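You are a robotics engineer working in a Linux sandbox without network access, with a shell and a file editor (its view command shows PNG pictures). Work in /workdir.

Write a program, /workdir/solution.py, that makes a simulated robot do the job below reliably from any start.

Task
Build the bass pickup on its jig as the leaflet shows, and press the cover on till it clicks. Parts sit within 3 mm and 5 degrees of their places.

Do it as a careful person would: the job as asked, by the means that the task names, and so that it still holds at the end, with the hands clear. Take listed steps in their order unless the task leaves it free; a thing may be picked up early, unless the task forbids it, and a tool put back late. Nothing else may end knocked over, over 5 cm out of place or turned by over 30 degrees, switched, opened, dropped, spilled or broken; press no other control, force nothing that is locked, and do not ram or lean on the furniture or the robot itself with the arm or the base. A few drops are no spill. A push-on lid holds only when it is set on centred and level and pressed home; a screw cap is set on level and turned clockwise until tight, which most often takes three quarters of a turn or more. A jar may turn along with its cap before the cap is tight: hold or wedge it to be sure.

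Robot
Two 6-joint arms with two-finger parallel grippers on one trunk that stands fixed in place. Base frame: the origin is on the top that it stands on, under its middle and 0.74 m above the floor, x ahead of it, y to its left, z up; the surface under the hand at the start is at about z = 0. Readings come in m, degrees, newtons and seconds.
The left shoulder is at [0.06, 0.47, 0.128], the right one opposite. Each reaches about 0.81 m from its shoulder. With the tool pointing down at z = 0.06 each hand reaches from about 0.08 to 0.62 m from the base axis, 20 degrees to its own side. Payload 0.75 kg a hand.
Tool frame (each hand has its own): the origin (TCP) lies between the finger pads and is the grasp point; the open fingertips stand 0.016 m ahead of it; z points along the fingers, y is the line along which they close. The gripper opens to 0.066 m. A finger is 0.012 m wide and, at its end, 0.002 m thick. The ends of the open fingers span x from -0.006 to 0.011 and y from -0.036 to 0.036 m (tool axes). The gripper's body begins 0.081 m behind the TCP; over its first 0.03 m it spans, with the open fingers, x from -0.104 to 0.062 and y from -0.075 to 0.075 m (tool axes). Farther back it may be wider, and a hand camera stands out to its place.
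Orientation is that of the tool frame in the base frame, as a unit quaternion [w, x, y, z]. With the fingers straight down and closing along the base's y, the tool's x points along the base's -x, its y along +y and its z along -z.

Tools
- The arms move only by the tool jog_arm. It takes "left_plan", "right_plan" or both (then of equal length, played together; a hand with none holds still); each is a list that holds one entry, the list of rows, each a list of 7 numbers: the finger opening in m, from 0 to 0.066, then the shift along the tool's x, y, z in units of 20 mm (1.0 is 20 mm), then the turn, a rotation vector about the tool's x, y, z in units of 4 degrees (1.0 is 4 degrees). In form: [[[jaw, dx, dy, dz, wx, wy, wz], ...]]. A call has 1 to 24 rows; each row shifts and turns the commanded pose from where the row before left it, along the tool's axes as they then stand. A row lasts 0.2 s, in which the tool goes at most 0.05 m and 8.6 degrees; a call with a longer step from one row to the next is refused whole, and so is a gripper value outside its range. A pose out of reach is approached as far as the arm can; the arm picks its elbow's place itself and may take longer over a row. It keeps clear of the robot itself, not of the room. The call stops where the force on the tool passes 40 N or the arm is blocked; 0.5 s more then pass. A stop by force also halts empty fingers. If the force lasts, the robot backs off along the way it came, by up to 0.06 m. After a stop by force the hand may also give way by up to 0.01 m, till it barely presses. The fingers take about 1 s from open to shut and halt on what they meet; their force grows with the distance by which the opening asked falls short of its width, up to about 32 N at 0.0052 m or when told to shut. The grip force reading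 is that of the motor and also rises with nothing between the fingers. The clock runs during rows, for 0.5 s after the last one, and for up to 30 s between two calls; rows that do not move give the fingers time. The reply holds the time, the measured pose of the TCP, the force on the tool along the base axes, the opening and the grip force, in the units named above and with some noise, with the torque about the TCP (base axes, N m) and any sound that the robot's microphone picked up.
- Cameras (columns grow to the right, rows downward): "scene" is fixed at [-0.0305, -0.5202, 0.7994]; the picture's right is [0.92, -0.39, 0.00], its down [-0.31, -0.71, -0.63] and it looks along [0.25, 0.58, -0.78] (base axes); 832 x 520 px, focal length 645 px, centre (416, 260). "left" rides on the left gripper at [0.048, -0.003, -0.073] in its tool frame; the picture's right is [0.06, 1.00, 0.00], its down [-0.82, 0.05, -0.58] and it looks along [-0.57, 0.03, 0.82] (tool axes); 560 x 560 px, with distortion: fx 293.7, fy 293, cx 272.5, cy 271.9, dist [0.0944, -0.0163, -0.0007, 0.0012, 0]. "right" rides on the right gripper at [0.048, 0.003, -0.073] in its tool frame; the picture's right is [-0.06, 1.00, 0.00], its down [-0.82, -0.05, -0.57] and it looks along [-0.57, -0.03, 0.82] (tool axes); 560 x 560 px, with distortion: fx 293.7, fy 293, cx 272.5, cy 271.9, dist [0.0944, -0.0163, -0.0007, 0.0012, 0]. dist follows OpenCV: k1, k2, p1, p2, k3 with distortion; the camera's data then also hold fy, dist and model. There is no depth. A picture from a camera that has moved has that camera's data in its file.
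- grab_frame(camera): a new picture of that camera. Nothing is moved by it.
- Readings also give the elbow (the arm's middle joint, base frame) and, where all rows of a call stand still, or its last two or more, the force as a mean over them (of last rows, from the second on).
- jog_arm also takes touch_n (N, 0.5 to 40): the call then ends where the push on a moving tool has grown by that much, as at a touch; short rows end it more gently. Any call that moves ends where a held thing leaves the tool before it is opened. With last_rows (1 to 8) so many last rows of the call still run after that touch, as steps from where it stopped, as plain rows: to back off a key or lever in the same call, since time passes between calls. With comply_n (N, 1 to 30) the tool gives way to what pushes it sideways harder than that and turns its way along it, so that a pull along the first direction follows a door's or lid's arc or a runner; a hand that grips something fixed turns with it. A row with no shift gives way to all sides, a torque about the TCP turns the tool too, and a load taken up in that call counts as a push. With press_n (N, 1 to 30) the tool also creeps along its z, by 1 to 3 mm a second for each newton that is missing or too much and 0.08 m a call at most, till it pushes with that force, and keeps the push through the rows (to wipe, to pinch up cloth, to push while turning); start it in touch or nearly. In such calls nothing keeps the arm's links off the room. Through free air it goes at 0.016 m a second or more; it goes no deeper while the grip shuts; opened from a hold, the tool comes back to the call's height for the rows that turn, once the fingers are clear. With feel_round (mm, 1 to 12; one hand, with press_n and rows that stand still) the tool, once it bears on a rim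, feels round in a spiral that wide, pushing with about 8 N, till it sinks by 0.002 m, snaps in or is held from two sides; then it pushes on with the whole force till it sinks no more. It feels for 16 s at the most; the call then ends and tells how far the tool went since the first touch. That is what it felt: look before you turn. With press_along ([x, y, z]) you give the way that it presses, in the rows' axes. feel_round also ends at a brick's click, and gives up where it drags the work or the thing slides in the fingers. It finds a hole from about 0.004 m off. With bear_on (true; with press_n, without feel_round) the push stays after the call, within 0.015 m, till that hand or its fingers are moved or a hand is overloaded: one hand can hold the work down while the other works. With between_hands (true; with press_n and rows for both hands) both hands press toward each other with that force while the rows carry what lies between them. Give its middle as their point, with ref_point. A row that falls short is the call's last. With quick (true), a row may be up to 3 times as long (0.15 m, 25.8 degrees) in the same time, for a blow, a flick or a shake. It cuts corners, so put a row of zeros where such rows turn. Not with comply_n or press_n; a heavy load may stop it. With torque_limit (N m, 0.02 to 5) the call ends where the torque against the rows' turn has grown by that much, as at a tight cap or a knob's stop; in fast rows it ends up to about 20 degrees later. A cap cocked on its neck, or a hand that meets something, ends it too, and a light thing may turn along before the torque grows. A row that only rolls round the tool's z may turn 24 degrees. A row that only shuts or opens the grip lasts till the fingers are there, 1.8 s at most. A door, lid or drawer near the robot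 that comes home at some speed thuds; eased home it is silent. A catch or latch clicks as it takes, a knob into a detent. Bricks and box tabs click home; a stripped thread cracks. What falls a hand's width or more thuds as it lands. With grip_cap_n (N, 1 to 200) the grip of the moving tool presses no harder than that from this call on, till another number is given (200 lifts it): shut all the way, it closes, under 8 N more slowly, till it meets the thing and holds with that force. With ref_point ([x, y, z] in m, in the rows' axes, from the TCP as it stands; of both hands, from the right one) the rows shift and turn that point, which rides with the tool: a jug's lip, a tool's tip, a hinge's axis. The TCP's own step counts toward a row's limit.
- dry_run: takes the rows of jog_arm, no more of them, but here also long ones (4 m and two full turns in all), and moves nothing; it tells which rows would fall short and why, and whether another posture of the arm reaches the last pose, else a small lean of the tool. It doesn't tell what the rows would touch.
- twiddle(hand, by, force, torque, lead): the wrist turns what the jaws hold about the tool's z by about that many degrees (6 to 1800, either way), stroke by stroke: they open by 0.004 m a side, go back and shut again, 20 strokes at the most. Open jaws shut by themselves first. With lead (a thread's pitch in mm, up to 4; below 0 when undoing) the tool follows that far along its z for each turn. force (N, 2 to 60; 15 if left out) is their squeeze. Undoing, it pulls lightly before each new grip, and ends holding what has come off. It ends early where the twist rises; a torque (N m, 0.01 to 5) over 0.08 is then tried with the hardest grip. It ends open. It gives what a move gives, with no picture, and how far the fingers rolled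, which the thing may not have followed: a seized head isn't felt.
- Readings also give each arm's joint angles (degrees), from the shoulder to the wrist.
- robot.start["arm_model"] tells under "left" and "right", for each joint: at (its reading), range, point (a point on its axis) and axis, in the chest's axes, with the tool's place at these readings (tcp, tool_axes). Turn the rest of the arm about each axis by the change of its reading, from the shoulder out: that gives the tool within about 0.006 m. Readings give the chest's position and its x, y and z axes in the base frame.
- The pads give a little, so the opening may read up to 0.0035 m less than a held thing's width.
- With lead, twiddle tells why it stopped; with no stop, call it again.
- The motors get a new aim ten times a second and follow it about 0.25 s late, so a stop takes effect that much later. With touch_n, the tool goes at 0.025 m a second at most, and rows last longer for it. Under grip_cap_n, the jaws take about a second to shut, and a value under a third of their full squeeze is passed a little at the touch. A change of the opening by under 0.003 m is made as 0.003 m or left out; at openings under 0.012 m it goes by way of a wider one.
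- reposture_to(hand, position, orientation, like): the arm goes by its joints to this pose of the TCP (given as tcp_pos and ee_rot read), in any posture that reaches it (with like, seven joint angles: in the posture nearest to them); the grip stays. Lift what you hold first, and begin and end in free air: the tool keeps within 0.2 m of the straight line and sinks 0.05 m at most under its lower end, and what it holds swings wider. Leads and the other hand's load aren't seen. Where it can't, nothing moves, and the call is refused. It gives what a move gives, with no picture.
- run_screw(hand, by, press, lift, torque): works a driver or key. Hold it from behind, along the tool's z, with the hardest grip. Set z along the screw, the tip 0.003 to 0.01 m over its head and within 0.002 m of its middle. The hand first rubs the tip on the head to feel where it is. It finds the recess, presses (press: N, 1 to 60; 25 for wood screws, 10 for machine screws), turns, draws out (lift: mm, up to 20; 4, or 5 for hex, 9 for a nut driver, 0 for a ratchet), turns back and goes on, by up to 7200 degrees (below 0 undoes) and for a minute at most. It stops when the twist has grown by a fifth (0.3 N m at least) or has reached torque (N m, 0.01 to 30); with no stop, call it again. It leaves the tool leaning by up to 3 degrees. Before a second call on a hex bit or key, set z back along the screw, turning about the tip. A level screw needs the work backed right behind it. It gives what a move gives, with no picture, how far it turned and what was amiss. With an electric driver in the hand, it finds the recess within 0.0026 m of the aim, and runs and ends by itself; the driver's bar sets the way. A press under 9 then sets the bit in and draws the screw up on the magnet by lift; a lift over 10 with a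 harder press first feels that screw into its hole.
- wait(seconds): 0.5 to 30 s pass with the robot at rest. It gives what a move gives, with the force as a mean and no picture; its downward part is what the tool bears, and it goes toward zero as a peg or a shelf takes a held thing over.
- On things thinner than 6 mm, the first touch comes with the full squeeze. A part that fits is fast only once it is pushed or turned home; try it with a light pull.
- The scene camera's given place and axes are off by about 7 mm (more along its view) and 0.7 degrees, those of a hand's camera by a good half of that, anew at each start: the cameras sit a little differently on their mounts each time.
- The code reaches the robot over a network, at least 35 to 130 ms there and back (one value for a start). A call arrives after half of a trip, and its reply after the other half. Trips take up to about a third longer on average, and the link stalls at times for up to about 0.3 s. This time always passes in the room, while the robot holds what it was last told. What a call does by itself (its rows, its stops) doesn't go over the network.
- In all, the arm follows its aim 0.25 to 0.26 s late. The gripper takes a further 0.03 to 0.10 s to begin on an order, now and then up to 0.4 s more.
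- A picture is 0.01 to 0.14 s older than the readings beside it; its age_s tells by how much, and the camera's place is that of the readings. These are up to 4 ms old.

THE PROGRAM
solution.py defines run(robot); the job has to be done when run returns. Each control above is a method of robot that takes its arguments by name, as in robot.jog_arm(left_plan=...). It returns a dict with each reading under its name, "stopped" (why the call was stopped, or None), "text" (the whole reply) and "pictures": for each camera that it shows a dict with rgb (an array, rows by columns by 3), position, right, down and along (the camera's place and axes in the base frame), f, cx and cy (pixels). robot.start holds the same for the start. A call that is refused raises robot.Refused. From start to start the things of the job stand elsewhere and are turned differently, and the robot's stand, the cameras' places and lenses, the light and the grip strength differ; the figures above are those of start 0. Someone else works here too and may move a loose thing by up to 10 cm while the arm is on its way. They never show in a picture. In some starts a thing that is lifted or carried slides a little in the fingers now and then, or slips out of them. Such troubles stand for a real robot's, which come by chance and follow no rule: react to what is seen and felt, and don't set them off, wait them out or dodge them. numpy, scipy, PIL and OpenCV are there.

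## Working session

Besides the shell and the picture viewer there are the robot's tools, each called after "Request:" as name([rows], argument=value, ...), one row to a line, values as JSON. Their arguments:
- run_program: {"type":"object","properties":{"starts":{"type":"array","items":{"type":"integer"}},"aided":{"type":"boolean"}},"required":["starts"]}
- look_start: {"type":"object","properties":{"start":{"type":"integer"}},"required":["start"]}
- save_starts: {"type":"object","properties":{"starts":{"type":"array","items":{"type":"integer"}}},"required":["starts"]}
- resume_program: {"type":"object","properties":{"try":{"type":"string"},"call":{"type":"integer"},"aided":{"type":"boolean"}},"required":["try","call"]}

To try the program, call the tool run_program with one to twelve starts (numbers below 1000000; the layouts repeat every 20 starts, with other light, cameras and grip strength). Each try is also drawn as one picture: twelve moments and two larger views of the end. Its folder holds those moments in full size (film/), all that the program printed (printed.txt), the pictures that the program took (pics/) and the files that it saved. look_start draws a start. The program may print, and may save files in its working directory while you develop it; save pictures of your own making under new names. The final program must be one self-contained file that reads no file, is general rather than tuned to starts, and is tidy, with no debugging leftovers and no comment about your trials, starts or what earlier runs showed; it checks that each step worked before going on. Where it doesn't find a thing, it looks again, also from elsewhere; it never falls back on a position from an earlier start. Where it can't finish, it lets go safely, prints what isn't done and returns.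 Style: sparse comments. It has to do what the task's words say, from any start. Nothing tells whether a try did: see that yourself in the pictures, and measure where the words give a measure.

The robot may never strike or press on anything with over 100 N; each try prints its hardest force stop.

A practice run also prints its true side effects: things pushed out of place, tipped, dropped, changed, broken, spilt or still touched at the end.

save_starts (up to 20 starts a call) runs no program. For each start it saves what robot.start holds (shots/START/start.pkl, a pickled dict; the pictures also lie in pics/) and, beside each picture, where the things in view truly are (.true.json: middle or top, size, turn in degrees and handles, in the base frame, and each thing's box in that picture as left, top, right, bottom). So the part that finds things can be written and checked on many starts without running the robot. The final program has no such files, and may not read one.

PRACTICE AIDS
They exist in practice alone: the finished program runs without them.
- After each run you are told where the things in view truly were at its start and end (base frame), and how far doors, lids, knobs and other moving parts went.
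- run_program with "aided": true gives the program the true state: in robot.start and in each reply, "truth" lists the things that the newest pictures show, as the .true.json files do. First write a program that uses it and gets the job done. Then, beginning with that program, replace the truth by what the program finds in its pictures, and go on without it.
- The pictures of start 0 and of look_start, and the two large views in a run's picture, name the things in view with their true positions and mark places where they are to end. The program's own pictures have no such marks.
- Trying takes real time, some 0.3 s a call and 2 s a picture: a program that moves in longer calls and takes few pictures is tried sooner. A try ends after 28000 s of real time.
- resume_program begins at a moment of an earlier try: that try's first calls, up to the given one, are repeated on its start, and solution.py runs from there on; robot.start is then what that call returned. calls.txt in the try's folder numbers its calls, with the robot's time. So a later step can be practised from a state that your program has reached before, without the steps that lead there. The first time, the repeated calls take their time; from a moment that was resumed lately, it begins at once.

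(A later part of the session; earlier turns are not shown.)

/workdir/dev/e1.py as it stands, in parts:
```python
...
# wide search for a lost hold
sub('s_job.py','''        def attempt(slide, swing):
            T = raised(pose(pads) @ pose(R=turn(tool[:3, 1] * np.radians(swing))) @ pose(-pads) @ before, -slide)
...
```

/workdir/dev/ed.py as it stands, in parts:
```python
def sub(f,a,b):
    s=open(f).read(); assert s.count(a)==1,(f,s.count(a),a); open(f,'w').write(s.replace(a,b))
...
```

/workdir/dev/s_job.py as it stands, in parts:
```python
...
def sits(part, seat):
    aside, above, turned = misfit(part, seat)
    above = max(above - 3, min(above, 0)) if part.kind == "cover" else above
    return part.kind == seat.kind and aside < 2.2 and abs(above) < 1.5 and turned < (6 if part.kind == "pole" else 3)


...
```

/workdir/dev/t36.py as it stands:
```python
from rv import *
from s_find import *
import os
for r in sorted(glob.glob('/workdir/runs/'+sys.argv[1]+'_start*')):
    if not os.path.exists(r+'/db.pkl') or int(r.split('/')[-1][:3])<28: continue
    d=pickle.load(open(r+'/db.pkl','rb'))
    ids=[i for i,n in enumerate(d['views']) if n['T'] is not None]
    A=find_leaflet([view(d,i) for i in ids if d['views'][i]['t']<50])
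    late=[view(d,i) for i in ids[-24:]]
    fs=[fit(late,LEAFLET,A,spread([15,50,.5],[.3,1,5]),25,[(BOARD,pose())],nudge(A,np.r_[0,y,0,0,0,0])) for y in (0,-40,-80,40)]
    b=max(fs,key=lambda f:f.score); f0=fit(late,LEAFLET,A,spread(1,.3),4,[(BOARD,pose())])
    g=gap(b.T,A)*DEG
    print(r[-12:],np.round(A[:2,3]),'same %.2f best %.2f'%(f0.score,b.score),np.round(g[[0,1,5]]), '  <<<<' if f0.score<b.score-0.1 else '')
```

Request:
run_program(starts=[200,201,202,203,208,209,211,212,213,214,215,216])

```text
start 200: the program ran to its end; ended at 580 s after 404 calls; force stops 0; side effects: none; picture: runs/045_start200/film.png
truly, at the start (base frame, m): pickup baseplate middle [0.206, 0.21, 0.027], turned -90.0 degrees; bar magnet middle [0.281, 0.21, 0.023], turned -90.0 degrees; pickup coil middle [0.376, -0.058, 0.019], turned 179.0 degrees; pickup coil middle [0.378, 0.072, 0.019], turned 76.0 degrees; pole piece middle [0.122, -0.152, 0.01], turned -112.0 degrees; pole piece middle [0.163, -0.157, 0.023], turned 127.0 degrees; pole piece middle [0.268, 0.121, 0.023], turned -24.0 degrees; pole piece middle [0.151, -0.263, 0.01], turned 145.0 degrees; pole piece middle [0.141, 0.128, 0.01], turned -85.0 degrees; pole piece middle [0.137, -0.205, 0.01], turned -171.0 degrees; pole piece middle [0.277, -0.137, 0.023], turned 17.0 degrees; pole piece middle [0.144, -0.237, 0.01], turned 33.0 degrees; pickup cover middle [0.345, -0.233, 0.023], turned -2.0 degrees; pickup jig middle [0.251, 0.005, 0.026], turned -90.0 degrees; pickup work board middle [0.276, 0.005, 0.011], turned -90.0 degrees; bass pickup leaflet middle [0.537, 0.02, 0.133], turned -89.0 degrees
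truly, at the end (base frame, m): pickup baseplate middle [0.251, 0.006, 0.037], turned -90.0 degrees; pickup coil middle [0.263, 0.006, 0.044], turned -90.0 degrees; pickup coil middle [0.239, 0.006, 0.044], turned 90.0 degrees; pole piece middle [0.263, 0.015, 0.043], turned 170.0 degrees; pole piece middle [0.263, -0.004, 0.043], turned 136.0 degrees; pole piece middle [0.239, 0.015, 0.043], turned -30.0 degrees; pole piece middle [0.239, -0.004, 0.043], turned -145.0 degrees; pole piece middle [0.239, 0.034, 0.043], turned -109.0 degrees; pole piece middle [0.263, 0.034, 0.043], turned -144.0 degrees; pole piece middle [0.263, -0.023, 0.043], turned 45.0 degrees; pole piece middle [0.239, -0.023, 0.043], turned 80.0 degrees; pickup cover middle [0.251, 0.006, 0.042], turned 90.0 degrees; flannel middle [0.365, 0.433, 0.02], its own corners [[0.36, 0.536, 0.001], [0.299, 0.426, 0.002], [0.37, 0.309, 0.014], [0.435, 0.53, 0.001]], 30% lying open; sanding block middle [0.626, -0.445, 0.015], turned -15.0 degrees; tall glass middle [0.614, -0.624, 0.075], turned -90.0 degrees
The pickup is built and its cover has clicked on.

start 201: the program ran to its end; ended at 523 s after 378 calls; force stops 0; side effects: none; picture: runs/045_start201/film.png
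truly, at the start (base frame, m): pickup baseplate middle [0.206, 0.21, 0.027], turned -90.0 degrees; bar magnet middle [0.281, 0.21, 0.023], turned -90.0 degrees; pickup coil middle [0.378, -0.069, 0.019], turned 56.0 degrees; pickup coil middle [0.318, 0.115, 0.019], turned -163.0 degrees; pole piece middle [0.179, -0.18, 0.023], turned 19.0 degrees; pole piece middle [0.28, -0.149, 0.023], turned -108.0 degrees; pole piece middle [0.128, -0.143, 0.01], turned -53.0 degrees; pole piece middle [0.286, -0.264, 0.023], turned 149.0 degrees; pole piece middle [0.224, 0.129, 0.023], turned 64.0 degrees; pole piece middle [0.277, -0.098, 0.023], turned 80.0 degrees; pole piece middle [0.153, 0.109, 0.01], turned -26.0 degrees; pole piece middle [0.144, -0.262, 0.01], turned 129.0 degrees; pickup cover middle [0.364, -0.201, 0.023], turned -36.0 degrees; pickup jig middle [0.251, 0.005, 0.026], turned -90.0 degrees; pickup work board middle [0.276, 0.005, 0.011], turned -90.0 degrees; bass pickup leaflet middle [0.536, 0.005, 0.133], turned -90.0 degrees
truly, at the end (base frame, m): pickup baseplate middle [0.251, 0.006, 0.037], turned -90.0 degrees; pickup coil middle [0.263, 0.006, 0.044], turned 90.0 degrees; pickup coil middle [0.24, 0.006, 0.044], turned 90.0 degrees; pole piece middle [0.263, 0.015, 0.043], turned 45.0 degrees; pole piece middle [0.263, -0.004, 0.043], turned -76.0 degrees; pole piece middle [0.24, -0.023, 0.043], turned -91.0 degrees; pole piece middle [0.263, 0.034, 0.043], turned -150.0 degrees; pole piece middle [0.24, 0.015, 0.043], turned 54.0 degrees; pole piece middle [0.263, -0.023, 0.043], turned 104.0 degrees; pole piece middle [0.24, 0.034, 0.043], turned 0.0 degrees; pole piece middle [0.239, -0.004, 0.043], turned -174.0 degrees;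 pickup cover middle [0.251, 0.006, 0.042], turned 90.0 degrees; flannel middle [0.365, 0.433, 0.02], its own corners [[0.36, 0.536, 0.001], [0.299, 0.426, 0.002], [0.37, 0.309, 0.014], [0.435, 0.53, 0.001]], 30% lying open; sanding block middle [0.626, -0.445, 0.015], turned -15.0 degrees; art brush middle [0.621, -0.643, 0.126], turned -72.0 degrees; tall glass middle [0.615, -0.623, 0.075], turned -90.0 degrees
The pickup is built and its cover has clicked on.

start 202: the program ran to its end; ended at 594 s after 435 calls; force stops 0; side effects: none; picture: runs/045_start202/film.png
truly, at the start (base frame, m): pickup baseplate middle [0.206, 0.21, 0.027], turned -90.0 degrees; bar magnet middle [0.281, 0.21, 0.023], turned -90.0 degrees; pickup coil middle [0.361, 0.208, 0.019], turned -55.0 degrees; pickup coil middle [0.372, -0.022, 0.019], turned -120.0 degrees; pole piece middle [0.272, -0.141, 0.023], turned 40.0 degrees; pole piece middle [0.111, -0.142, 0.01], turned -17.0 degrees; pole piece middle [0.127, 0.129, 0.01], turned -39.0 degrees; pole piece middle [0.345, -0.286, 0.005], turned -1.0 degrees; pole piece middle [0.165, -0.118, 0.023], turned 69.0 degrees; pole piece middle [0.253, -0.091, 0.023], turned -89.0 degrees; pole piece middle [0.187, -0.083, 0.023], turned 47.0 degrees; pole piece middle [0.275, -0.263, 0.023], turned -95.0 degrees; pickup cover middle [0.354, -0.196, 0.023], turned 117.0 degrees; pickup jig middle [0.251, 0.005, 0.026], turned -90.0 degrees; pickup work board middle [0.276, 0.005, 0.011], turned -90.0 degrees; bass pickup leaflet middle [0.527, 0.027, 0.133], turned -93.0 degrees
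truly, at the end (base frame, m): pickup baseplate middle [0.252, 0.006, 0.037], turned -90.0 degrees; pickup coil middle [0.24, 0.006, 0.044], turned -90.0 degrees; pickup coil middle [0.263, 0.006, 0.044], turned -90.0 degrees; pole piece middle [0.263, -0.023, 0.043], turned 79.0 degrees; pole piece middle [0.241, -0.004, 0.043], turned -55.0 degrees; pole piece middle [0.24, 0.015, 0.043], turned 13.0 degrees; pole piece middle [0.24, 0.034, 0.043], turned -92.0 degrees; pole piece middle [0.263, 0.034, 0.043], turned 89.0 degrees; pole piece middle [0.263, -0.004, 0.043], turned -73.0 degrees; pole piece middle [0.263, 0.015, 0.043], turned 63.0 degrees; pole piece middle [0.241, -0.023, 0.043], turned -30.0 degrees; pickup cover middle [0.252, 0.006, 0.042], turned 90.0 degrees; flannel middle [0.365, 0.433, 0.02], its own corners [[0.36, 0.536, 0.001], [0.299, 0.426, 0.002], [0.37, 0.309, 0.014], [0.435, 0.53, 0.001]], 30% lying open; art brush middle [0.629, -0.61, 0.125], turned 5.0 degrees; sanding block middle [0.626, -0.445, 0.015], turned -15.0 degrees; art brush middle [0.636, -0.62, 0.126], turned 9.0 degrees
The pickup is built and its cover has clicked on.

start 203: the program ran to its end; ended at 610 s after 433 calls; force stops 0; side effects: none; picture: runs/045_start203/film.png
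truly, at the start (base frame, m): pickup baseplate middle [0.206, 0.21, 0.027], turned -90.0 degrees; bar magnet middle [0.281, 0.21, 0.023], turned -90.0 degrees; pickup coil middle [0.339, 0.136, 0.019], turned 127.0 degrees; pickup coil middle [0.376, 0.011, 0.019], turned -63.0 degrees; pole piece middle [0.182, 0.076, 0.023], turned 37.0 degrees; pole piece middle [0.257, -0.091, 0.023], turned 144.0 degrees; pole piece middle [0.115, -0.105, 0.01], turned -15.0 degrees; pole piece middle [0.224, -0.285, 0.005], turned 180.0 degrees; pole piece middle [0.198, -0.092, 0.023], turned -149.0 degrees; pole piece middle [0.15, -0.139, 0.005], turned -91.0 degrees; pole piece middle [0.164, -0.183, 0.023], turned 23.0 degrees; pole piece middle [0.275, -0.281, 0.01], turned 14.0 degrees; pickup cover middle [0.328, -0.228, 0.023], turned 179.0 degrees; pickup jig middle [0.251, 0.005, 0.026], turned -90.0 degrees; pickup work board middle [0.276, 0.005, 0.011], turned -90.0 degrees; bass pickup leaflet middle [0.529, -0.056, 0.133], turned -89.0 degrees
truly, at the end (base frame, m): pickup baseplate middle [0.251, 0.006, 0.037], turned -90.0 degrees; bar magnet middle [0.251, 0.006, 0.035], turned -90.0 degrees; pickup coil middle [0.24, 0.006, 0.044], turned 90.0 degrees; pickup coil middle [0.263, 0.006, 0.044], turned -90.0 degrees; pole piece middle [0.263, -0.023, 0.043], turned 41.0 degrees; pole piece middle [0.263, -0.004, 0.043], turned 136.0 degrees; pole piece middle [0.239, -0.004, 0.043], turned -90.0 degrees; pole piece middle [0.239, 0.015, 0.043], turned -124.0 degrees; pole piece middle [0.263, 0.015, 0.043], turned -134.0 degrees; pole piece middle [0.239, 0.034, 0.043], turned 121.0 degrees; pole piece middle [0.263, 0.034, 0.043], turned 44.0 degrees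; pole piece middle [0.239, -0.023, 0.043], turned 75.0 degrees; pickup cover middle [0.251, 0.006, 0.042], turned -89.0 degrees; flannel middle [0.365, 0.433, 0.02], its own corners [[0.36, 0.536, 0.001], [0.299, 0.426, 0.002], [0.37, 0.309, 0.014], [0.435, 0.53, 0.001]], 30% lying open; art brush middle [0.629, -0.61, 0.125], turned 5.0 degrees; sanding block middle [0.626, -0.445, 0.015], turned -15.0 degrees
The pickup is built and its cover has clicked on.

start 208: the program ran to its end; ended at 556 s after 385 calls; force stops 0; side effects: none; picture: runs/045_start208/film.png
truly, at the start (base frame, m): pickup baseplate middle [0.156, 0.21, 0.027], turned -90.0 degrees; bar magnet middle [0.231, 0.21, 0.023], turned -90.0 degrees; pickup coil middle [0.299, 0.022, 0.019], turned 42.0 degrees; pickup coil middle [0.315, -0.106, 0.019], turned -5.0 degrees; pole piece middle [0.071, -0.108, 0.01], turned -157.0 degrees; pole piece middle [0.099, -0.167, 0.01], turned -122.0 degrees; pole piece middle [0.16, -0.089, 0.023], turned -145.0 degrees; pole piece middle [0.12, -0.244, 0.023], turned -16.0 degrees; pole piece middle [0.096, -0.192, 0.01], turned -106.0 degrees; pole piece middle [0.127, -0.14, 0.023], turned 71.0 degrees; pole piece middle [0.134, -0.036, 0.023], turned -49.0 degrees; pole piece middle [0.096, -0.262, 0.01], turned -1.0 degrees; pickup cover middle [0.279, -0.226, 0.023], turned -26.0 degrees; bass pickup leaflet middle [0.481, 0.004, 0.133], turned -88.0 degrees; pickup jig middle [0.201, 0.005, 0.026], turned -90.0 degrees; pickup work board middle [0.226, 0.005, 0.011], turned -90.0 degrees
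truly, at the end (base frame, m): pickup baseplate middle [0.201, 0.006, 0.037], turned -90.0 degrees; bar magnet middle [0.202, 0.005, 0.035], turned -90.0 degrees; pickup coil middle [0.19, 0.005, 0.044], turned 90.0 degrees; pickup coil middle [0.212, 0.006, 0.044], turned 90.0 degrees; pole piece middle [0.19, 0.034, 0.043], turned 145.0 degrees; pole piece middle [0.19, -0.023, 0.043], turned 146.0 degrees; pole piece middle [0.213, -0.023, 0.043], turned 178.0 degrees; pole piece middle [0.213, 0.035, 0.043], turned -46.0 degrees; pole piece middle [0.19, -0.004, 0.043], turned 176.0 degrees; pole piece middle [0.213, -0.004, 0.043], turned -4.0 degrees; pole piece middle [0.213, 0.015, 0.043], turned -121.0 degrees; pole piece middle [0.19, 0.015, 0.043], turned -60.0 degrees; pickup cover middle [0.201, 0.006, 0.042], turned 90.0 degrees; flannel middle [0.315, 0.433, 0.02], its own corners [[0.31, 0.536, 0.001], [0.249, 0.426, 0.002], [0.32, 0.309, 0.014], [0.385, 0.53, 0.001]], 30% lying open; art brush middle [0.579, -0.61, 0.125], turned 5.0 degrees; sanding block middle [0.576, -0.445, 0.015], turned -15.0 degrees
The pickup is built and its cover has clicked on.

start 209: the program ran to its end; ended at 659 s after 447 calls; force stops 0; side effects: none; picture: runs/045_start209/film.png
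truly, at the start (base frame, m): pickup baseplate middle [0.106, 0.16, 0.027], turned -90.0 degrees; bar magnet middle [0.181, 0.16, 0.023], turned -90.0 degrees; pickup coil middle [0.211, 0.071, 0.019], turned 170.0 degrees; pickup coil middle [0.282, -0.048, 0.019], turned 108.0 degrees; pole piece middle [0.005, -0.195, 0.01], turned -76.0 degrees; pole piece middle [0.119, -0.151, 0.023], turned -56.0 degrees; pole piece middle [0.051, -0.175, 0.005], turned -90.0 degrees; pole piece middle [0.183, -0.255, 0.023], turned 97.0 degrees; pole piece middle [0.015, -0.237, 0.01], turned 41.0 degrees; pole piece middle [0.083, -0.176, 0.023], turned -158.0 degrees; pole piece middle [0.045, -0.244, 0.01], turned -93.0 degrees; pole piece middle [0.142, -0.324, 0.023], turned 2.0 degrees; pickup cover middle [0.232, -0.339, 0.02], turned 54.0 degrees; flannel middle [0.265, 0.383, 0.02], its own corners [[0.26, 0.486, 0.001], [0.199, 0.376, 0.002], [0.27, 0.259, 0.014], [0.335, 0.48, 0.001]], 30% lying open; sanding block middle [0.526, -0.495, 0.015], turned -15.0 degrees; glue bottle middle [0.536, 0.685, 0.088], turned -70.0 degrees
truly, at the end (base frame, m): pickup baseplate middle [0.151, -0.044, 0.037], turned -90.0 degrees; pickup coil middle [0.14, -0.044, 0.044], turned 90.0 degrees; pole piece middle [0.163, -0.073, 0.043], turned -90.0 degrees; pole piece middle [0.163, -0.054, 0.043], turned 152.0 degrees; pole piece middle [0.163, -0.016, 0.043], turned 165.0 degrees; pole piece middle [0.14, -0.073, 0.043], turned -165.0 degrees; pole piece middle [0.163, -0.035, 0.043], turned 21.0 degrees; pickup cover middle [0.151, -0.044, 0.042], turned 90.0 degrees; flannel middle [0.265, 0.383, 0.02], its own corners [[0.26, 0.486, 0.001], [0.199, 0.376, 0.002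], [0.27, 0.259, 0.014], [0.335, 0.48, 0.001]], 30% lying open; sanding block middle [0.526, -0.495, 0.015], turned -15.0 degrees; art brush middle [0.529, -0.66, 0.125], turned 5.0 degrees; art brush middle [0.536, -0.67, 0.126], turned 9.0 degrees; art brush middle [0.521, -0.693, 0.126], turned -72.0 degrees; art brush middle [0.531, -0.687, 0.126], turned -40.0 degrees; tall glass middle [0.515, -0.673, 0.075], turned -90.0 degrees; glue bottle middle [0.536, 0.685, 0.088], turned -70.0 degrees
The pickup is built and its cover has clicked on.

start 211: the program ran to its end; ended at 523 s after 386 calls; force stops 0; side effects: none; picture: runs/045_start211/film.png
truly, at the start (base frame, m): pickup baseplate middle [0.156, 0.11, 0.027], turned -90.0 degrees; bar magnet middle [0.231, 0.11, 0.023], turned -90.0 degrees; pickup coil middle [0.295, -0.047, 0.019], turned 132.0 degrees; pickup coil middle [0.295, 0.034, 0.019], turned 14.0 degrees; pole piece middle [0.092, -0.293, 0.01], turned -114.0 degrees; pole piece middle [0.225, -0.232, 0.023], turned 142.0 degrees; pole piece middle [0.221, 0.031, 0.023], turned 77.0 degrees; pole piece middle [0.223, -0.357, 0.023], turned 12.0 degrees; pole piece middle [0.182, -0.202, 0.023], turned 159.0 degrees; pole piece middle [0.056, -0.273, 0.01], turned -115.0 degrees; pole piece middle [0.13, -0.291, 0.023], turned -57.0 degrees; pole piece middle [0.335, -0.31, 0.023], turned -105.0 degrees; pickup cover middle [0.281, -0.275, 0.023], turned -90.0 degrees; bass pickup leaflet middle [0.475, -0.148, 0.133], turned -92.0 degrees; flannel middle [0.315, 0.333, 0.02], its own corners [[0.31, 0.436, 0.001], [0.249, 0.326, 0.002], [0.32, 0.209, 0.014], [0.385, 0.43, 0.001]], 30% lying open; glue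 bottle middle [0.586, 0.635, 0.088], turned -70.0 degrees
truly, at the end (base frame, m): pickup baseplate middle [0.201, -0.094, 0.037], turned -90.0 degrees; pickup coil middle [0.19, -0.095, 0.044], turned 90.0 degrees; pole piece middle [0.19, -0.104, 0.043], turned -89.0 degrees; pole piece middle [0.213, -0.123, 0.043], turned 166.0 degrees; pole piece middle [0.19, -0.123, 0.043], turned 69.0 degrees; pole piece middle [0.212, -0.104, 0.043], turned 165.0 degrees; pole piece middle [0.212, -0.085, 0.043], turned -40.0 degrees; pole piece middle [0.212, -0.066, 0.043], turned -89.0 degrees; pickup cover middle [0.201, -0.094, 0.042], turned -90.0 degrees; flannel middle [0.315, 0.333, 0.02], its own corners [[0.31, 0.436, 0.001], [0.249, 0.326, 0.002], [0.32, 0.209, 0.014], [0.385, 0.43, 0.001]], 30% lying open; bass pickup leaflet middle [0.475, -0.148, 0.133], turned -92.0 degrees; sanding block middle [0.576, -0.545, 0.015], turned -15.0 degrees; glue bottle middle [0.586, 0.635, 0.088], turned -70.0 degrees; art brush middle [0.579, -0.71, 0.125], turned 5.0 degrees; pickup work board middle [0.226, -0.095, 0.011], turned -90.0 degrees; pickup jig middle [0.201, -0.095, 0.026], turned -90.0 degrees
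The pickup is built and its cover has clicked on.

start 212: the program ran to its end; ended at 530 s after 397 calls; force stops 0; side effects: none; picture: runs/045_start212/film.png
truly, at the start (base frame, m): pickup baseplate middle [0.156, 0.11, 0.027], turned -90.0 degrees; bar magnet middle [0.231, 0.11, 0.023], turned -90.0 degrees; pickup coil middle [0.281, -0.146, 0.019], turned -75.0 degrees; pickup coil middle [0.314, -0.003, 0.019], turned -90.0 degrees; pole piece middle [0.219, -0.269, 0.023], turned -19.0 degrees; pole piece middle [0.129, -0.242, 0.023], turned -118.0 degrees; pole piece middle [0.263, -0.3, 0.023], turned 13.0 degrees; pole piece middle [0.188, 0.015, 0.023], turned -175.0 degrees; pole piece middle [0.133, -0.303, 0.023], turned 41.0 degrees; pole piece middle [0.219, -0.241, 0.023], turned -164.0 degrees; pole piece middle [0.362, -0.317, 0.01], turned -16.0 degrees; pickup cover middle [0.283, -0.362, 0.023], turned -178.0 degrees; flannel middle [0.315, 0.333, 0.02], its own corners [[0.31, 0.436, 0.001], [0.249, 0.326, 0.002], [0.32, 0.209, 0.014], [0.385, 0.43, 0.001]], 30% lying open; glue bottle middle [0.586, 0.635, 0.088], turned -70.0 degrees; sanding block middle [0.576, -0.545, 0.015], turned -15.0 degrees; art brush middle [0.579, -0.71, 0.125], turned 5.0 degrees
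truly, at the end (base frame, m): pickup baseplate middle [0.202, -0.094, 0.037], turned -90.0 degrees; pickup coil middle [0.19, -0.095, 0.044], turned -90.0 degrees; pole piece middle [0.213, -0.104, 0.043], turned 28.0 degrees; pole piece middle [0.213, -0.066, 0.043], turned -89.0 degrees; pole piece middle [0.213, -0.085, 0.043], turned 70.0 degrees; pole piece middle [0.19, -0.123, 0.043], turned 57.0 degrees; pole piece middle [0.213, -0.123, 0.043], turned -134.0 degrees; pickup cover middle [0.202, -0.094, 0.042], turned -91.0 degrees; flannel middle [0.315, 0.333, 0.02], its own corners [[0.31, 0.436, 0.001], [0.249, 0.326, 0.002], [0.32, 0.209, 0.014], [0.385, 0.43, 0.001]], 30% lying open; sanding block middle [0.576, -0.545, 0.015], turned -15.0 degrees; bass pickup leaflet middle [0.486, -0.095, 0.133], turned -90.0 degrees; art brush middle [0.579, -0.71, 0.125], turned 5.0 degrees; art brush middle [0.586, -0.72, 0.126], turned 9.0 degrees; pickup work board middle [0.226, -0.095, 0.011], turned -90.0 degrees; pickup jig middle [0.201, -0.095, 0.026], turned -90.0 degrees; art brush middle [0.571, -0.743, 0.126], turned -72.0 degrees
The pickup is built and its cover has clicked on.

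start 213: the program ran to its end; ended at 779 s after 507 calls; force stops 0; side effects: none; picture: runs/045_start213/film.png
truly, at the start (base frame, m): pickup baseplate middle [0.106, 0.21, 0.027], turned -90.0 degrees; pickup coil middle [0.285, 0.25, 0.019], turned 171.0 degrees; pickup coil middle [0.281, -0.001, 0.019], turned 138.0 degrees; pole piece middle [0.025, 0.128, 0.01], turned -17.0 degrees; pole piece middle [0.081, -0.058, 0.023], turned 1.0 degrees; pole piece middle [0.073, -0.177, 0.023], turned 2.0 degrees; pole piece middle [0.162, -0.297, 0.01], turned -43.0 degrees; pole piece middle [0.074, -0.113, 0.023], turned -23.0 degrees; pole piece middle [0.141, -0.103, 0.023], turned -35.0 degrees; pole piece middle [0.178, -0.093, 0.023], turned -76.0 degrees; pole piece middle [0.153, -0.26, 0.023], turned 103.0 degrees; pickup cover middle [0.046, -0.291, 0.017], turned -176.0 degrees; flannel middle [0.265, 0.433, 0.02], its own corners [[0.26, 0.536, 0.001], [0.199, 0.426, 0.002], [0.27, 0.309, 0.014], [0.335, 0.53, 0.001]], 30% lying open; glue bottle middle [0.536, 0.735, 0.088], turned -70.0 degrees; bass pickup leaflet middle [0.436, 0.005, 0.133], turned -90.0 degrees; sanding block middle [0.526, -0.445, 0.015], turned -15.0 degrees
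truly, at the end (base frame, m): pickup baseplate middle [0.151, 0.006, 0.037], turned -90.0 degrees; bar magnet middle [0.15, 0.007, 0.035], turned -90.0 degrees; pickup coil middle [0.162, 0.007, 0.044], turned 90.0 degrees; pickup coil middle [0.139, 0.007, 0.044], turned 90.0 degrees; pole piece middle [0.139, 0.036, 0.043], turned 45.0 degrees; pole piece middle [0.139, -0.003, 0.043], turned -28.0 degrees; pole piece middle [0.139, 0.016, 0.043], turned -16.0 degrees; pole piece middle [0.162, 0.036, 0.043], turned -90.0 degrees; pole piece middle [0.139, -0.022, 0.043], turned -55.0 degrees; pole piece middle [0.162, -0.003, 0.043], turned -27.0 degrees; pole piece middle [0.162, -0.022, 0.043], turned -46.0 degrees; pole piece middle [0.162, 0.016, 0.043], turned 178.0 degrees; pickup cover middle [0.151, 0.006, 0.042], turned 90.0 degrees; flannel middle [0.265, 0.433, 0.02], its own corners [[0.26, 0.536, 0.001], [0.199, 0.426, 0.002], [0.27, 0.309, 0.014], [0.335, 0.53, 0.001]], 30% lying open; art brush middle [0.529, -0.61, 0.125], turned 5.0 degrees; sanding block middle [0.526, -0.445, 0.015], turned -15.0 degrees
The pickup is built and its cover has clicked on.

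start 214: the program ran to its end; ended at 553 s after 386 calls; force stops 0; side effects: none; picture: runs/045_start214/film.png
truly, at the start (base frame, m): pickup baseplate middle [0.156, 0.16, 0.027], turned -90.0 degrees; bar magnet middle [0.231, 0.16, 0.023], turned -90.0 degrees; pickup coil middle [0.329, 0.182, 0.019], turned -159.0 degrees; pickup coil middle [0.32, -0.18, 0.019], turned 175.0 degrees; pole piece middle [0.099, -0.23, 0.01], turned -161.0 degrees; pole piece middle [0.074, -0.176, 0.01], turned 23.0 degrees; pole piece middle [0.159, -0.145, 0.023], turned -105.0 degrees; pole piece middle [0.11, -0.336, 0.01], turned 134.0 degrees; pole piece middle [0.103, -0.161, 0.01], turned 162.0 degrees; pole piece middle [0.185, 0.068, 0.023], turned 72.0 degrees; pole piece middle [0.12, -0.191, 0.023], turned 33.0 degrees; pole piece middle [0.147, -0.324, 0.023], turned 13.0 degrees; pickup cover middle [0.268, -0.303, 0.023], turned -72.0 degrees; pickup jig middle [0.201, -0.045, 0.026], turned -90.0 degrees; pickup work board middle [0.226, -0.045, 0.011], turned -90.0 degrees; bass pickup leaflet middle [0.486, -0.045, 0.133], turned -90.0 degrees
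truly, at the end (base frame, m): pickup baseplate middle [0.201, -0.044, 0.037], turned -90.0 degrees; bar magnet middle [0.202, -0.045, 0.035], turned -90.0 degrees; pickup coil middle [0.213, -0.045, 0.044], turned 90.0 degrees; pickup coil middle [0.19, -0.044, 0.044], turned -90.0 degrees; pole piece middle [0.19, -0.054, 0.043], turned 84.0 degrees; pole piece middle [0.19, -0.035, 0.043], turned -62.0 degrees; pole piece middle [0.213, -0.054, 0.043], turned -77.0 degrees; pole piece middle [0.19, -0.016, 0.043], turned 120.0 degrees; pole piece middle [0.19, -0.073, 0.043], turned -141.0 degrees; pole piece middle [0.213, -0.073, 0.043], turned 77.0 degrees; pole piece middle [0.213, -0.035, 0.043], turned -1.0 degrees; pole piece middle [0.213, -0.016, 0.043], turned 28.0 degrees; pickup cover middle [0.201, -0.044, 0.042], turned -90.0 degrees; flannel middle [0.315, 0.383, 0.02], its own corners [[0.31, 0.486, 0.001], [0.249, 0.376, 0.002], [0.32, 0.259, 0.014], [0.385, 0.48, 0.001]], 30% lying open; sanding block middle [0.576, -0.495, 0.015], turned -15.0 degrees; art brush middle [0.579, -0.66, 0.125], turned 5.0 degrees
The pickup is built and its cover has clicked on.

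start 215: the program ran to its end; ended at 630 s after 435 calls; force stops 0; side effects: none; picture: runs/045_start215/film.png
truly, at the start (base frame, m): pickup baseplate middle [0.156, 0.16, 0.027], turned -90.0 degrees; bar magnet middle [0.231, 0.16, 0.023], turned -90.0 degrees; pickup coil middle [0.322, 0.208, 0.019], turned -23.0 degrees; pickup coil middle [0.319, -0.038, 0.019], turned -118.0 degrees; pole piece middle [0.121, -0.229, 0.023], turned -166.0 degrees; pole piece middle [0.22, -0.229, 0.023], turned -123.0 degrees; pole piece middle [0.074, -0.167, 0.01], turned -26.0 degrees; pole piece middle [0.145, -0.338, 0.005], turned 0.0 degrees; pole piece middle [0.219, -0.2, 0.023], turned 135.0 degrees; pole piece middle [0.14, 0.083, 0.023], turned -5.0 degrees; pole piece middle [0.119, -0.165, 0.023], turned -8.0 degrees; pole piece middle [0.289, -0.31, 0.023], turned -143.0 degrees; pickup cover middle [0.281, -0.225, 0.023], turned -90.0 degrees; bass pickup leaflet middle [0.481, -0.06, 0.133], turned -89.0 degrees; pickup jig middle [0.201, -0.045, 0.026], turned -90.0 degrees; pickup work board middle [0.226, -0.045, 0.011], turned -90.0 degrees
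truly, at the end (base frame, m): pickup baseplate middle [0.201, -0.044, 0.037], turned -90.0 degrees; bar magnet middle [0.202, -0.044, 0.035], turned -90.0 degrees; pickup coil middle [0.213, -0.044, 0.044], turned -90.0 degrees; pickup coil middle [0.19, -0.044, 0.044], turned -90.0 degrees; pole piece middle [0.189, -0.073, 0.043], turned -145.0 degrees; pole piece middle [0.213, -0.015, 0.043], turned -81.0 degrees; pole piece middle [0.189, -0.035, 0.043], turned -93.0 degrees; pole piece middle [0.189, -0.016, 0.043], turned -178.0 degrees; pole piece middle [0.213, -0.035, 0.043], turned -180.0 degrees; pole piece middle [0.213, -0.072, 0.043], turned 66.0 degrees; pole piece middle [0.213, -0.053, 0.043], turned -62.0 degrees; pole piece middle [0.189, -0.054, 0.043], turned -94.0 degrees; pickup cover middle [0.201, -0.044, 0.042], turned -90.0 degrees; flannel middle [0.315, 0.383, 0.02], its own corners [[0.31, 0.486, 0.001], [0.249, 0.376, 0.002], [0.32, 0.259, 0.014], [0.385, 0.48, 0.001]], 30% lying open; sanding block middle [0.576, -0.495, 0.015], turned -15.0 degrees; art brush middle [0.579, -0.66, 0.125], turned 5.0 degrees
The pickup is built and its cover has clicked on.

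start 216: the program ran to its end; ended at 617 s after 432 calls; force stops 0; side effects: none; picture: runs/045_start216/film.png
truly, at the start (base frame, m): pickup baseplate middle [0.206, 0.21, 0.027], turned -90.0 degrees; bar magnet middle [0.281, 0.21, 0.023], turned -90.0 degrees; pickup coil middle [0.374, -0.117, 0.019], turned 17.0 degrees; pickup coil middle [0.374, 0.105, 0.019], turned -78.0 degrees; pole piece middle [0.163, 0.113, 0.023], turned 41.0 degrees; pole piece middle [0.151, -0.113, 0.005], turned 82.0 degrees; pole piece middle [0.148, -0.202, 0.01], turned 18.0 degrees; pole piece middle [0.302, -0.222, 0.023], turned 56.0 degrees; pole piece middle [0.25, -0.102, 0.023], turned 22.0 degrees; pole piece middle [0.278, -0.189, 0.023], turned 107.0 degrees; pole piece middle [0.115, -0.149, 0.01], turned 120.0 degrees; pole piece middle [0.206, -0.269, 0.023], turned -122.0 degrees; pickup cover middle [0.316, -0.297, 0.019], turned 125.0 degrees; pickup jig middle [0.251, 0.005, 0.026], turned -90.0 degrees; pickup work board middle [0.276, 0.005, 0.011], turned -90.0 degrees; bass pickup leaflet middle [0.536, -0.008, 0.133], turned -88.0 degrees
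truly, at the end (base frame, m): pickup baseplate middle [0.251, 0.006, 0.037], turned -90.0 degrees; pickup coil middle [0.262, 0.006, 0.044], turned 90.0 degrees; pickup coil middle [0.239, 0.006, 0.044], turned -90.0 degrees; pole piece middle [0.24, 0.015, 0.043], turned 48.0 degrees; pole piece middle [0.24, 0.034, 0.043], turned -61.0 degrees; pole piece middle [0.263, 0.035, 0.043], turned 82.0 degrees; pole piece middle [0.263, 0.016, 0.043], turned 81.0 degrees; pole piece middle [0.263, -0.023, 0.043], turned 49.0 degrees; pole piece middle [0.263, -0.003, 0.043], turned 136.0 degrees; pole piece middle [0.239, -0.004, 0.043], turned 48.0 degrees; pole piece middle [0.239, -0.023, 0.043], turned -93.0 degrees; pickup cover middle [0.251, 0.006, 0.042], turned -90.0 degrees; flannel middle [0.365, 0.433, 0.02], its own corners [[0.36, 0.536, 0.001], [0.299, 0.426, 0.002], [0.37, 0.309, 0.014], [0.435, 0.53, 0.001]], 30% lying open; art brush middle [0.629, -0.61, 0.125], turned 5.0 degrees; sanding block middle [0.626, -0.445, 0.015], turned -15.0 degrees; art brush middle [0.636, -0.62, 0.126], turned 9.0 degrees
The pickup is built and its cover has clicked on.
```

```bash
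cd /workdir/dev; mkdir -p src045; cp s_*.py src045/; cp ../solution.py good_045.py; ./trb 45 150 | grep -v "REAL\|press.* [23][0-9]\.[0-9]\]"; python t36.py 045 | cut -c1-70
```

```text
== 200
== 201
== 202
== 203
== 208
== 209
 520.7   way 47.49 [ 0.  0. 35.] 5.51
== 211
 142.5   before release False [-0.17  0.69  1.4  -0.69 -0.04  0.08] [1.76 1.04]
== 212
 179.1 TROUBLE the coil is not where it should be
== 213
 562.4 TROUBLE the pole is not where it should be
 717.4 TROUBLE the cover did not click
== 214
== 215
== 216
045_start200 [190.  13.] same 0.95 best 0.95 [ 1.  0. -0.] 
045_start201 [189.  -0.] same 0.96 best 0.96 [ 0.  0. -0.] 
045_start202 [181.  26.] same 0.99 best 0.99 [-0.  0.  0.] 
045_start203 [182. -63.] same 0.93 best 0.93 [ 0. -1.  0.] 
045_start208 [185.  -5.] same 0.95 best 0.96 [ 1. -0.  0.] 
045_start209 [181. -11.] same 0.87 best 0.87 [0. 1. 0.] 
045_start211 [178. -50.] same 0.98 best 0.98 [-0.  0.  0.] 
045_start212 [189.  -0.] same 0.96 best 0.96 [0. 1. 0.] 
045_start213 [189.  -0.] same 0.99 best 0.99 [-0.  0.  0.] 
045_start214 [189.  -0.] same 0.96 best 0.97 [-0.  1.  0.] 
045_start215 [185. -17.] same 0.95 best 0.95 [-0.  0.  0.] 
045_start216 [190. -16.] same 0.90 best 0.90 [1. 0. 0.] 
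```

```bash
cd /workdir/dev; ./lg 45_213 660 780 "settle\|look" | cut -c1-130 | grep -v "inspect pole\|inspect coil"; for s in 212 213; do grep -B2 "not where" ../runs/045_start$s/dbg.txt | cut -c1-120; done
```

```text
 665.4   held cover 0.83 0.83 271 [-0.04  0.02  0.15 -0.22 -0.08  0.14]
 666.8   held cover 0.86 0.86 271 [-0.02  0.09  0.17 -0.29 -0.03  0.1 ]
 666.8   bearer 0.75 74 [ 0.25  0.69 -0.05  0.03 -0.03 -0.1 ]
 670.0   lower [-0.85 -0.42 16.12 -0.01  0.05  0.22] [0. 0.] [-0.8, -0.1, 1.0]
 671.2   lower [-0.86  0.3  11.7  -0.    0.06  0.22] [0. 0.] [-0.2, 0.0, 2.6]
 672.4   lower [-1.18 -0.67  7.18 -0.    0.06  0.22] [0. 0.] [-0.6, 0.3, 1.5]
 673.6   lower [-1.12  0.17  4.89  0.08  0.15  0.23] [0. 0.] [-0.2, -2.3, 4.1]
 675.0   lower [-0.87  1.87  5.09  0.59 -0.    0.15] [0. 0.] [-0.2, -0.9, 8.9]
 676.4   held cover 0.85 0.85 270 [ 0.07  0.19  0.11 -0.75  0.39 -0.04]
 676.4   before release True [-1.08  1.89  4.29  0.2   0.35  0.62] [4.14 4.44]
 681.0   inspect cover 0.89 295 [-0.34  1.96  3.25 -1.95  0.02  0.38] [0.64 0.89 0.89 0.89 0.45 0.44 0.3 ]
 689.4   inspect cover 0.80 600 [-0.55  1.79  3.12 -1.91  0.49  0.37] [0.8  0.8  0.8  0.8  0.8  0.8  0.33]
 704.1   press [ 0.12  0.9   1.75  1.6   0.25 -0.03] [-0.6, -12.2, 31.2]
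 709.4   inspect cover 0.83 293 [-0.37  2.14  2.97 -1.67  0.65  0.27] [0.83 0.84 0.83 0.83 0.83 0.46 0.47]
 717.4   inspect cover 0.82 599 [-0.45  2.53  3.23 -2.06  0.57  0.31] [0.82 0.82 0.82 0.82 0.82 0.82 0.42]
 717.4 TROUBLE the cover did not click
 720.7 PLAN 12 cover [-0.36  2.87 45.72] right 3.07 to [ 0.   0.  32.9] hold [17.26  4.73 90.33]
 723.5   see cover 0.80 270 [ 0.09  0.9   0.23  0.05 -0.04  0.  ]
 725.8   see cover 0.86 293 [ 0.17 -0.94 -0.08 -0.01 -0.18  0.01]
 729.4   grip cover 51.40 [-0.24 -0.68 -0.63]
 729.4   held cover 0.81 0.81 259 [ 0.03 -0.69  0.36  0.21  0.07 -0.18]
 732.5   held cover 0.78 0.78 272 [-0.01  0.01  0.01  0.09 -0.01 -0.04]
 734.0   held cover 0.80 0.80 272 [-0.05  0.01  0.03  0.14 -0.02 -0.06]
 734.0   bearer 0.80 68 [ 0.29  0.22  0.02 -0.02 -0.02 -0.08]
 740.6   lower [-1.19  0.08 16.99  0.06  0.06  0.15] [0. 0.] [-0.3, 0.7, 2.6]
 741.9   lower [-1.09  0.18 16.89  0.06  0.06  0.15] [0. 0.] [-0.8, -2.6, 6.1]
 745.5   lower [-0.42  0.97 13.26  0.22 -0.1   0.12] [ 0.38 -0.06] [-0.1, -1.2, 1.2]
 746.8   lower [-0.85  0.05 10.45  0.15 -0.03  0.3 ] [ 0.38 -0.06] [0.2, 0.7, 2.2]
 748.0   lower [-0.56  0.3   7.14 -0.02 -0.01  0.15] [ 0.38 -0.06] [0.5, 0.4, 2.1]
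 749.2   lower [-0.66  0.41  4.93 -0.02 -0.01  0.15] [ 0.38 -0.06] [-0.4, 1.0, 3.0]
 750.7   lower [-0.36  0.33  1.32 -0.02 -0.01  0.15] [ 0.38 -0.06] [0.7, -0.3, 3.4]
 751.9   lower [-0.36  0.33  1.22 -0.02 -0.01  0.15] [ 0.38 -0.06] [0.3, -2.3, 2.1]
 751.9   held cover 0.74 0.74 250 [-0.13  0.02 -0.   -0.14 -0.32 -0.05]
 751.9   before release True [-0.61  0.7   1.52  0.4   0.31  0.14] [1.23 1.82]
 757.7   inspect cover 0.73 239 [-0.23  1.23  1.39 -0.04 -0.02  0.06] [0.73 0.73 0.73 0.73 0.37 0.43 0.28]
 768.9    reply: [('heard', 'snap')]
 768.9   press [ 0.32  1.22  0.14  1.48  0.28 -0.12] [-1.3, -13.5, 30.6]
 774.2   inspect cover 0.81 208 [ 0.05  1.06 -0.28  0.2   0.34 -0.13] [0.81 0.8  0.79 0.46 0.41 0.27 0.39]
 778.6 REAL 1101 {'reposture_to': 7, 'jog_arm': 772, 'grab_frame': 189} cpu 106
 179.1   look right v37 0.94 175 [ 0.36  0.69 -0.48 -0.1  -0.05 -0.06]
 179.1   see coil 0.05 232 [-1.8  -2.77 -0.02 -0.01 -0.    1.38]
 179.1 TROUBLE the coil is not where it should be
 562.4   look left v114 0.91 405 [-0.49 -0.18 -0.15  0.1  -0.05  0.02]
 562.4   see pole 0.37 44 [-0.81  0.82 -0.02 -0.   -0.    0.  ]
 562.4 TROUBLE the pole is not where it should be
```

```bash
cd /workdir/dev; python - <<'E'
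from ed import sub
sub('s_job.py','''    above = max(above - 3, min(above, 0)) if part.kind == "cover" else above
''','''    if part.kind == "cover":
        # It stands proud till it clicks; if it is still high after a press, it is cocked
        above = max(above - (0.7 if part.pressed else 3), min(above, 0))
''')
E
./mk --final; python3 unused.py; grep -n "#" ../solution.py | cut -c1-150; grep -n "def go" -A26 ../solution.py; grep -n "def watch" -A42 ../solution.py
```

```text
1990 ../solution.py
unused def run
attr never read part 1363
79:# ---- shapes
147:# ---- pictures
272:# ---- the things of the job, in mm: each has its length along y and its foot at z = 0
416:# ---- the fingers, in the tool frame
437:# ---- kinematics
557:# ---- arms
764:# ---- parts and the room round them
954:# ---- choosing a grasp
956:# How far below a part's top the fingertips go, the best first
958:# How high over its seat a part first meets what guides it, and how high it may be let go
1070:# ---- finding things
1180:# Ways to lie: kind, turn, height of the middle and of the outline, the outline, the chart's step, the yaws, the least match
1188:# The least share of a shape's edges that must be found in a picture
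1279:            # A pole on or beside the coils is seen against them
1313:        # The shaded side of a step looks much like it
1340:# ---- the job
1385:        # It stands proud till it clicks; if it is still high after a press, it is cocked
1410:    # ---- planning
1438:        # A pole that is let go leaning by less than 20 degrees rocks upright
1479:    # ---- getting about and looking
1571:                # What has tipped off the board's edge has its top facing away from the board
1603:    # ---- handling a part
1668:            # Pads that close at a slant can square the part up and draw it in
1710:                # Once in its hole the part shows the way
1825:        # A corner of the fingertips hooks into a hole of a coil; other parts go by friction
1846:    # ---- the steps
1481:    def go(self, arm, T, jaw=None):
1482-        """Takes a hand to a pose, over everything that stands about."""
1483-        for other in self.arms:
1484-            if other is not arm and not other.parked:
1485-                self.park(other)
1486-        room, start, path = self.room(), arm.pose, []
1487-        hanging = [(3.8, y * arm.jaw / 2, 16) for y in (-1, 1)]
1488-        if self.held:
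1489-            hanging += list(apply(self.hold, self.held.half * list(itertools.product((-1, 1), np.linspace(-1.3, 1.3, 7), (0, 2)))))
1490-        if np.linalg.norm(gap(T, start) * [1, 1, 0, 60, 60, 60]) > 8 or not arm.synced:
1491-            ends = [raised(P, max(0, room.top + 14 - apply(P, hanging)[:, 2].min())) for P in (start, T)]
1492-            if not arm.synced:
1493-                arm.move(ends[0], mm=12, free=False)
1494-                arm.sync()
1495-            path, most = ends, leeway(arm, room, hanging, ends)
1496-            for back, up in DETOURS:
1497-                detour = [nudge(P, np.r_[back, 0, up, 0, 0, 0]) for P in ends]
1498-                if most < 12 and max(strain(arm, P) for P in detour) < 15:
1499-                    spare = leeway(arm, room, hanging, [ends[0], *detour, ends[1]])
1500-                    path, most = (detour, spare) if spare > most + 2 else (path, most)
1501-            path = [P for P, Q in zip([ends[0], *path, ends[1]], [start, ends[0], path[0], path[1]]) if np.linalg.norm(gap(P, Q)) > 2e-3]
1502-            path = path[:-1] if path and np.allclose(path[-1], T) else path
1503-        arm.parked = False
1504-        arm.move(*path, T, mm=25 if self.held else 35)
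1505-        if jaw is not None and jaw != arm.jaw:
1506-            arm.grip(jaw)
1507-
1639:    def watch(self, arm):
1640-        """Looks at the held part and measures how it sits in the fingers, where it may slide down or swing."""
1641-        part, view = self.held, self.look(arm)
1642-        if not self.holding(arm):
1643-            raise Trouble("the %s slipped out" % part.kind)
1644-        bare, shape, tool, others = copy.copy(view), part.shape, arm.pose, blockers(self.parts, part)[1:]
1645-        if part.kind == "pole":
1646-            bare.free, shape = view.whole, WHOLE_POLE
1647-        fresh, pads = self.grasped is None, apply(tool, TIP - 3 * UP)
1648-        before = tool @ (self.hold if fresh else self.grasped)
1649-
1650-        def slipped(slide, swing, roll=0):
1651-            return raised(pose(pads) @ pose(R=turn(tool[:3, :2] @ np.radians([roll, swing]))) @ pose(-pads) @ before, -slide)
1652-
1653-        def attempt(slide, swing):
1654-            T = slipped(slide, swing)
1655-            swung = np.r_[cross(tool[:3, 1], T[:3, 3] - pads), tool[:3, 1]] * (0.01 if fresh and part.kind == "pole" else 0.04)
1656-            loose = np.array([np.r_[UP * (0.2 if fresh else 2), 0, 0, 0], swung])
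1657-            cov = np.linalg.inv(turned(spread([1 if fresh else 0.2, 0.4, 0.2], [1.5, 0.5, 1]), tool[:3, :3]))
1658-            return fit(bare, shape, T, np.linalg.inv(cov + loose.T @ loose), 6, others)
1659-
1660-        best = first = attempt(0, 0)
1661-        for swings, good, margin in (((0,), 0.85, 0.05), ((-9, 9, -20, 20), 0.58 if part.kind == "pole" else 0.72, 0.1)):
1662-            if best.score < good and not fresh:
1663-                fits = [attempt(slide, swing) for slide in (0, 3, 6, 9, -3, -6) for swing in swings]
1664-                fits = [found for found in fits if 2 * found.count > first.count and bite(tool, Part(part.kind, found.T)) > 0]
1665-                found = max(fits + [best], key=lambda found: found.score)
1666-                best = found if found.score > best.score + margin else best
1667-        if best.score < 0.55 and part.kind != "pole":
1668-            # Pads that close at a slant can square the part up and draw it in
1669-            prior = turned(spread([4, 0.6, 4], [4, 6, 2]), tool[:3, :3])
1670-            starts = itertools.product((0, 4, -4, -8), (0, -10, 10), (0, -6, 6, -12, 12))
1671-            found = max((fit(view, shape, slipped(*start), prior, 12, others) for start in starts), key=lambda found: found.score)
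1672-            best = found if found.score > 0.62 else best
1673-        if best.score > 0.45:
1674-            self.hold, part.T = inv(tool) @ best.T, best.T
1675-        if fresh or best is not first:
1676-            self.grasped = self.hold
1677-        return view
1678-
1679-    def seat_shift(self, view, seat):
1680-        """How the part that bears a seat stands off its own place."""
1681-        bearers = [other for other in SEATS[:SEATS.index(seat)] if other.kind == "baseplate" or other.kind == "coil" and seat.kind == "pole"]
```

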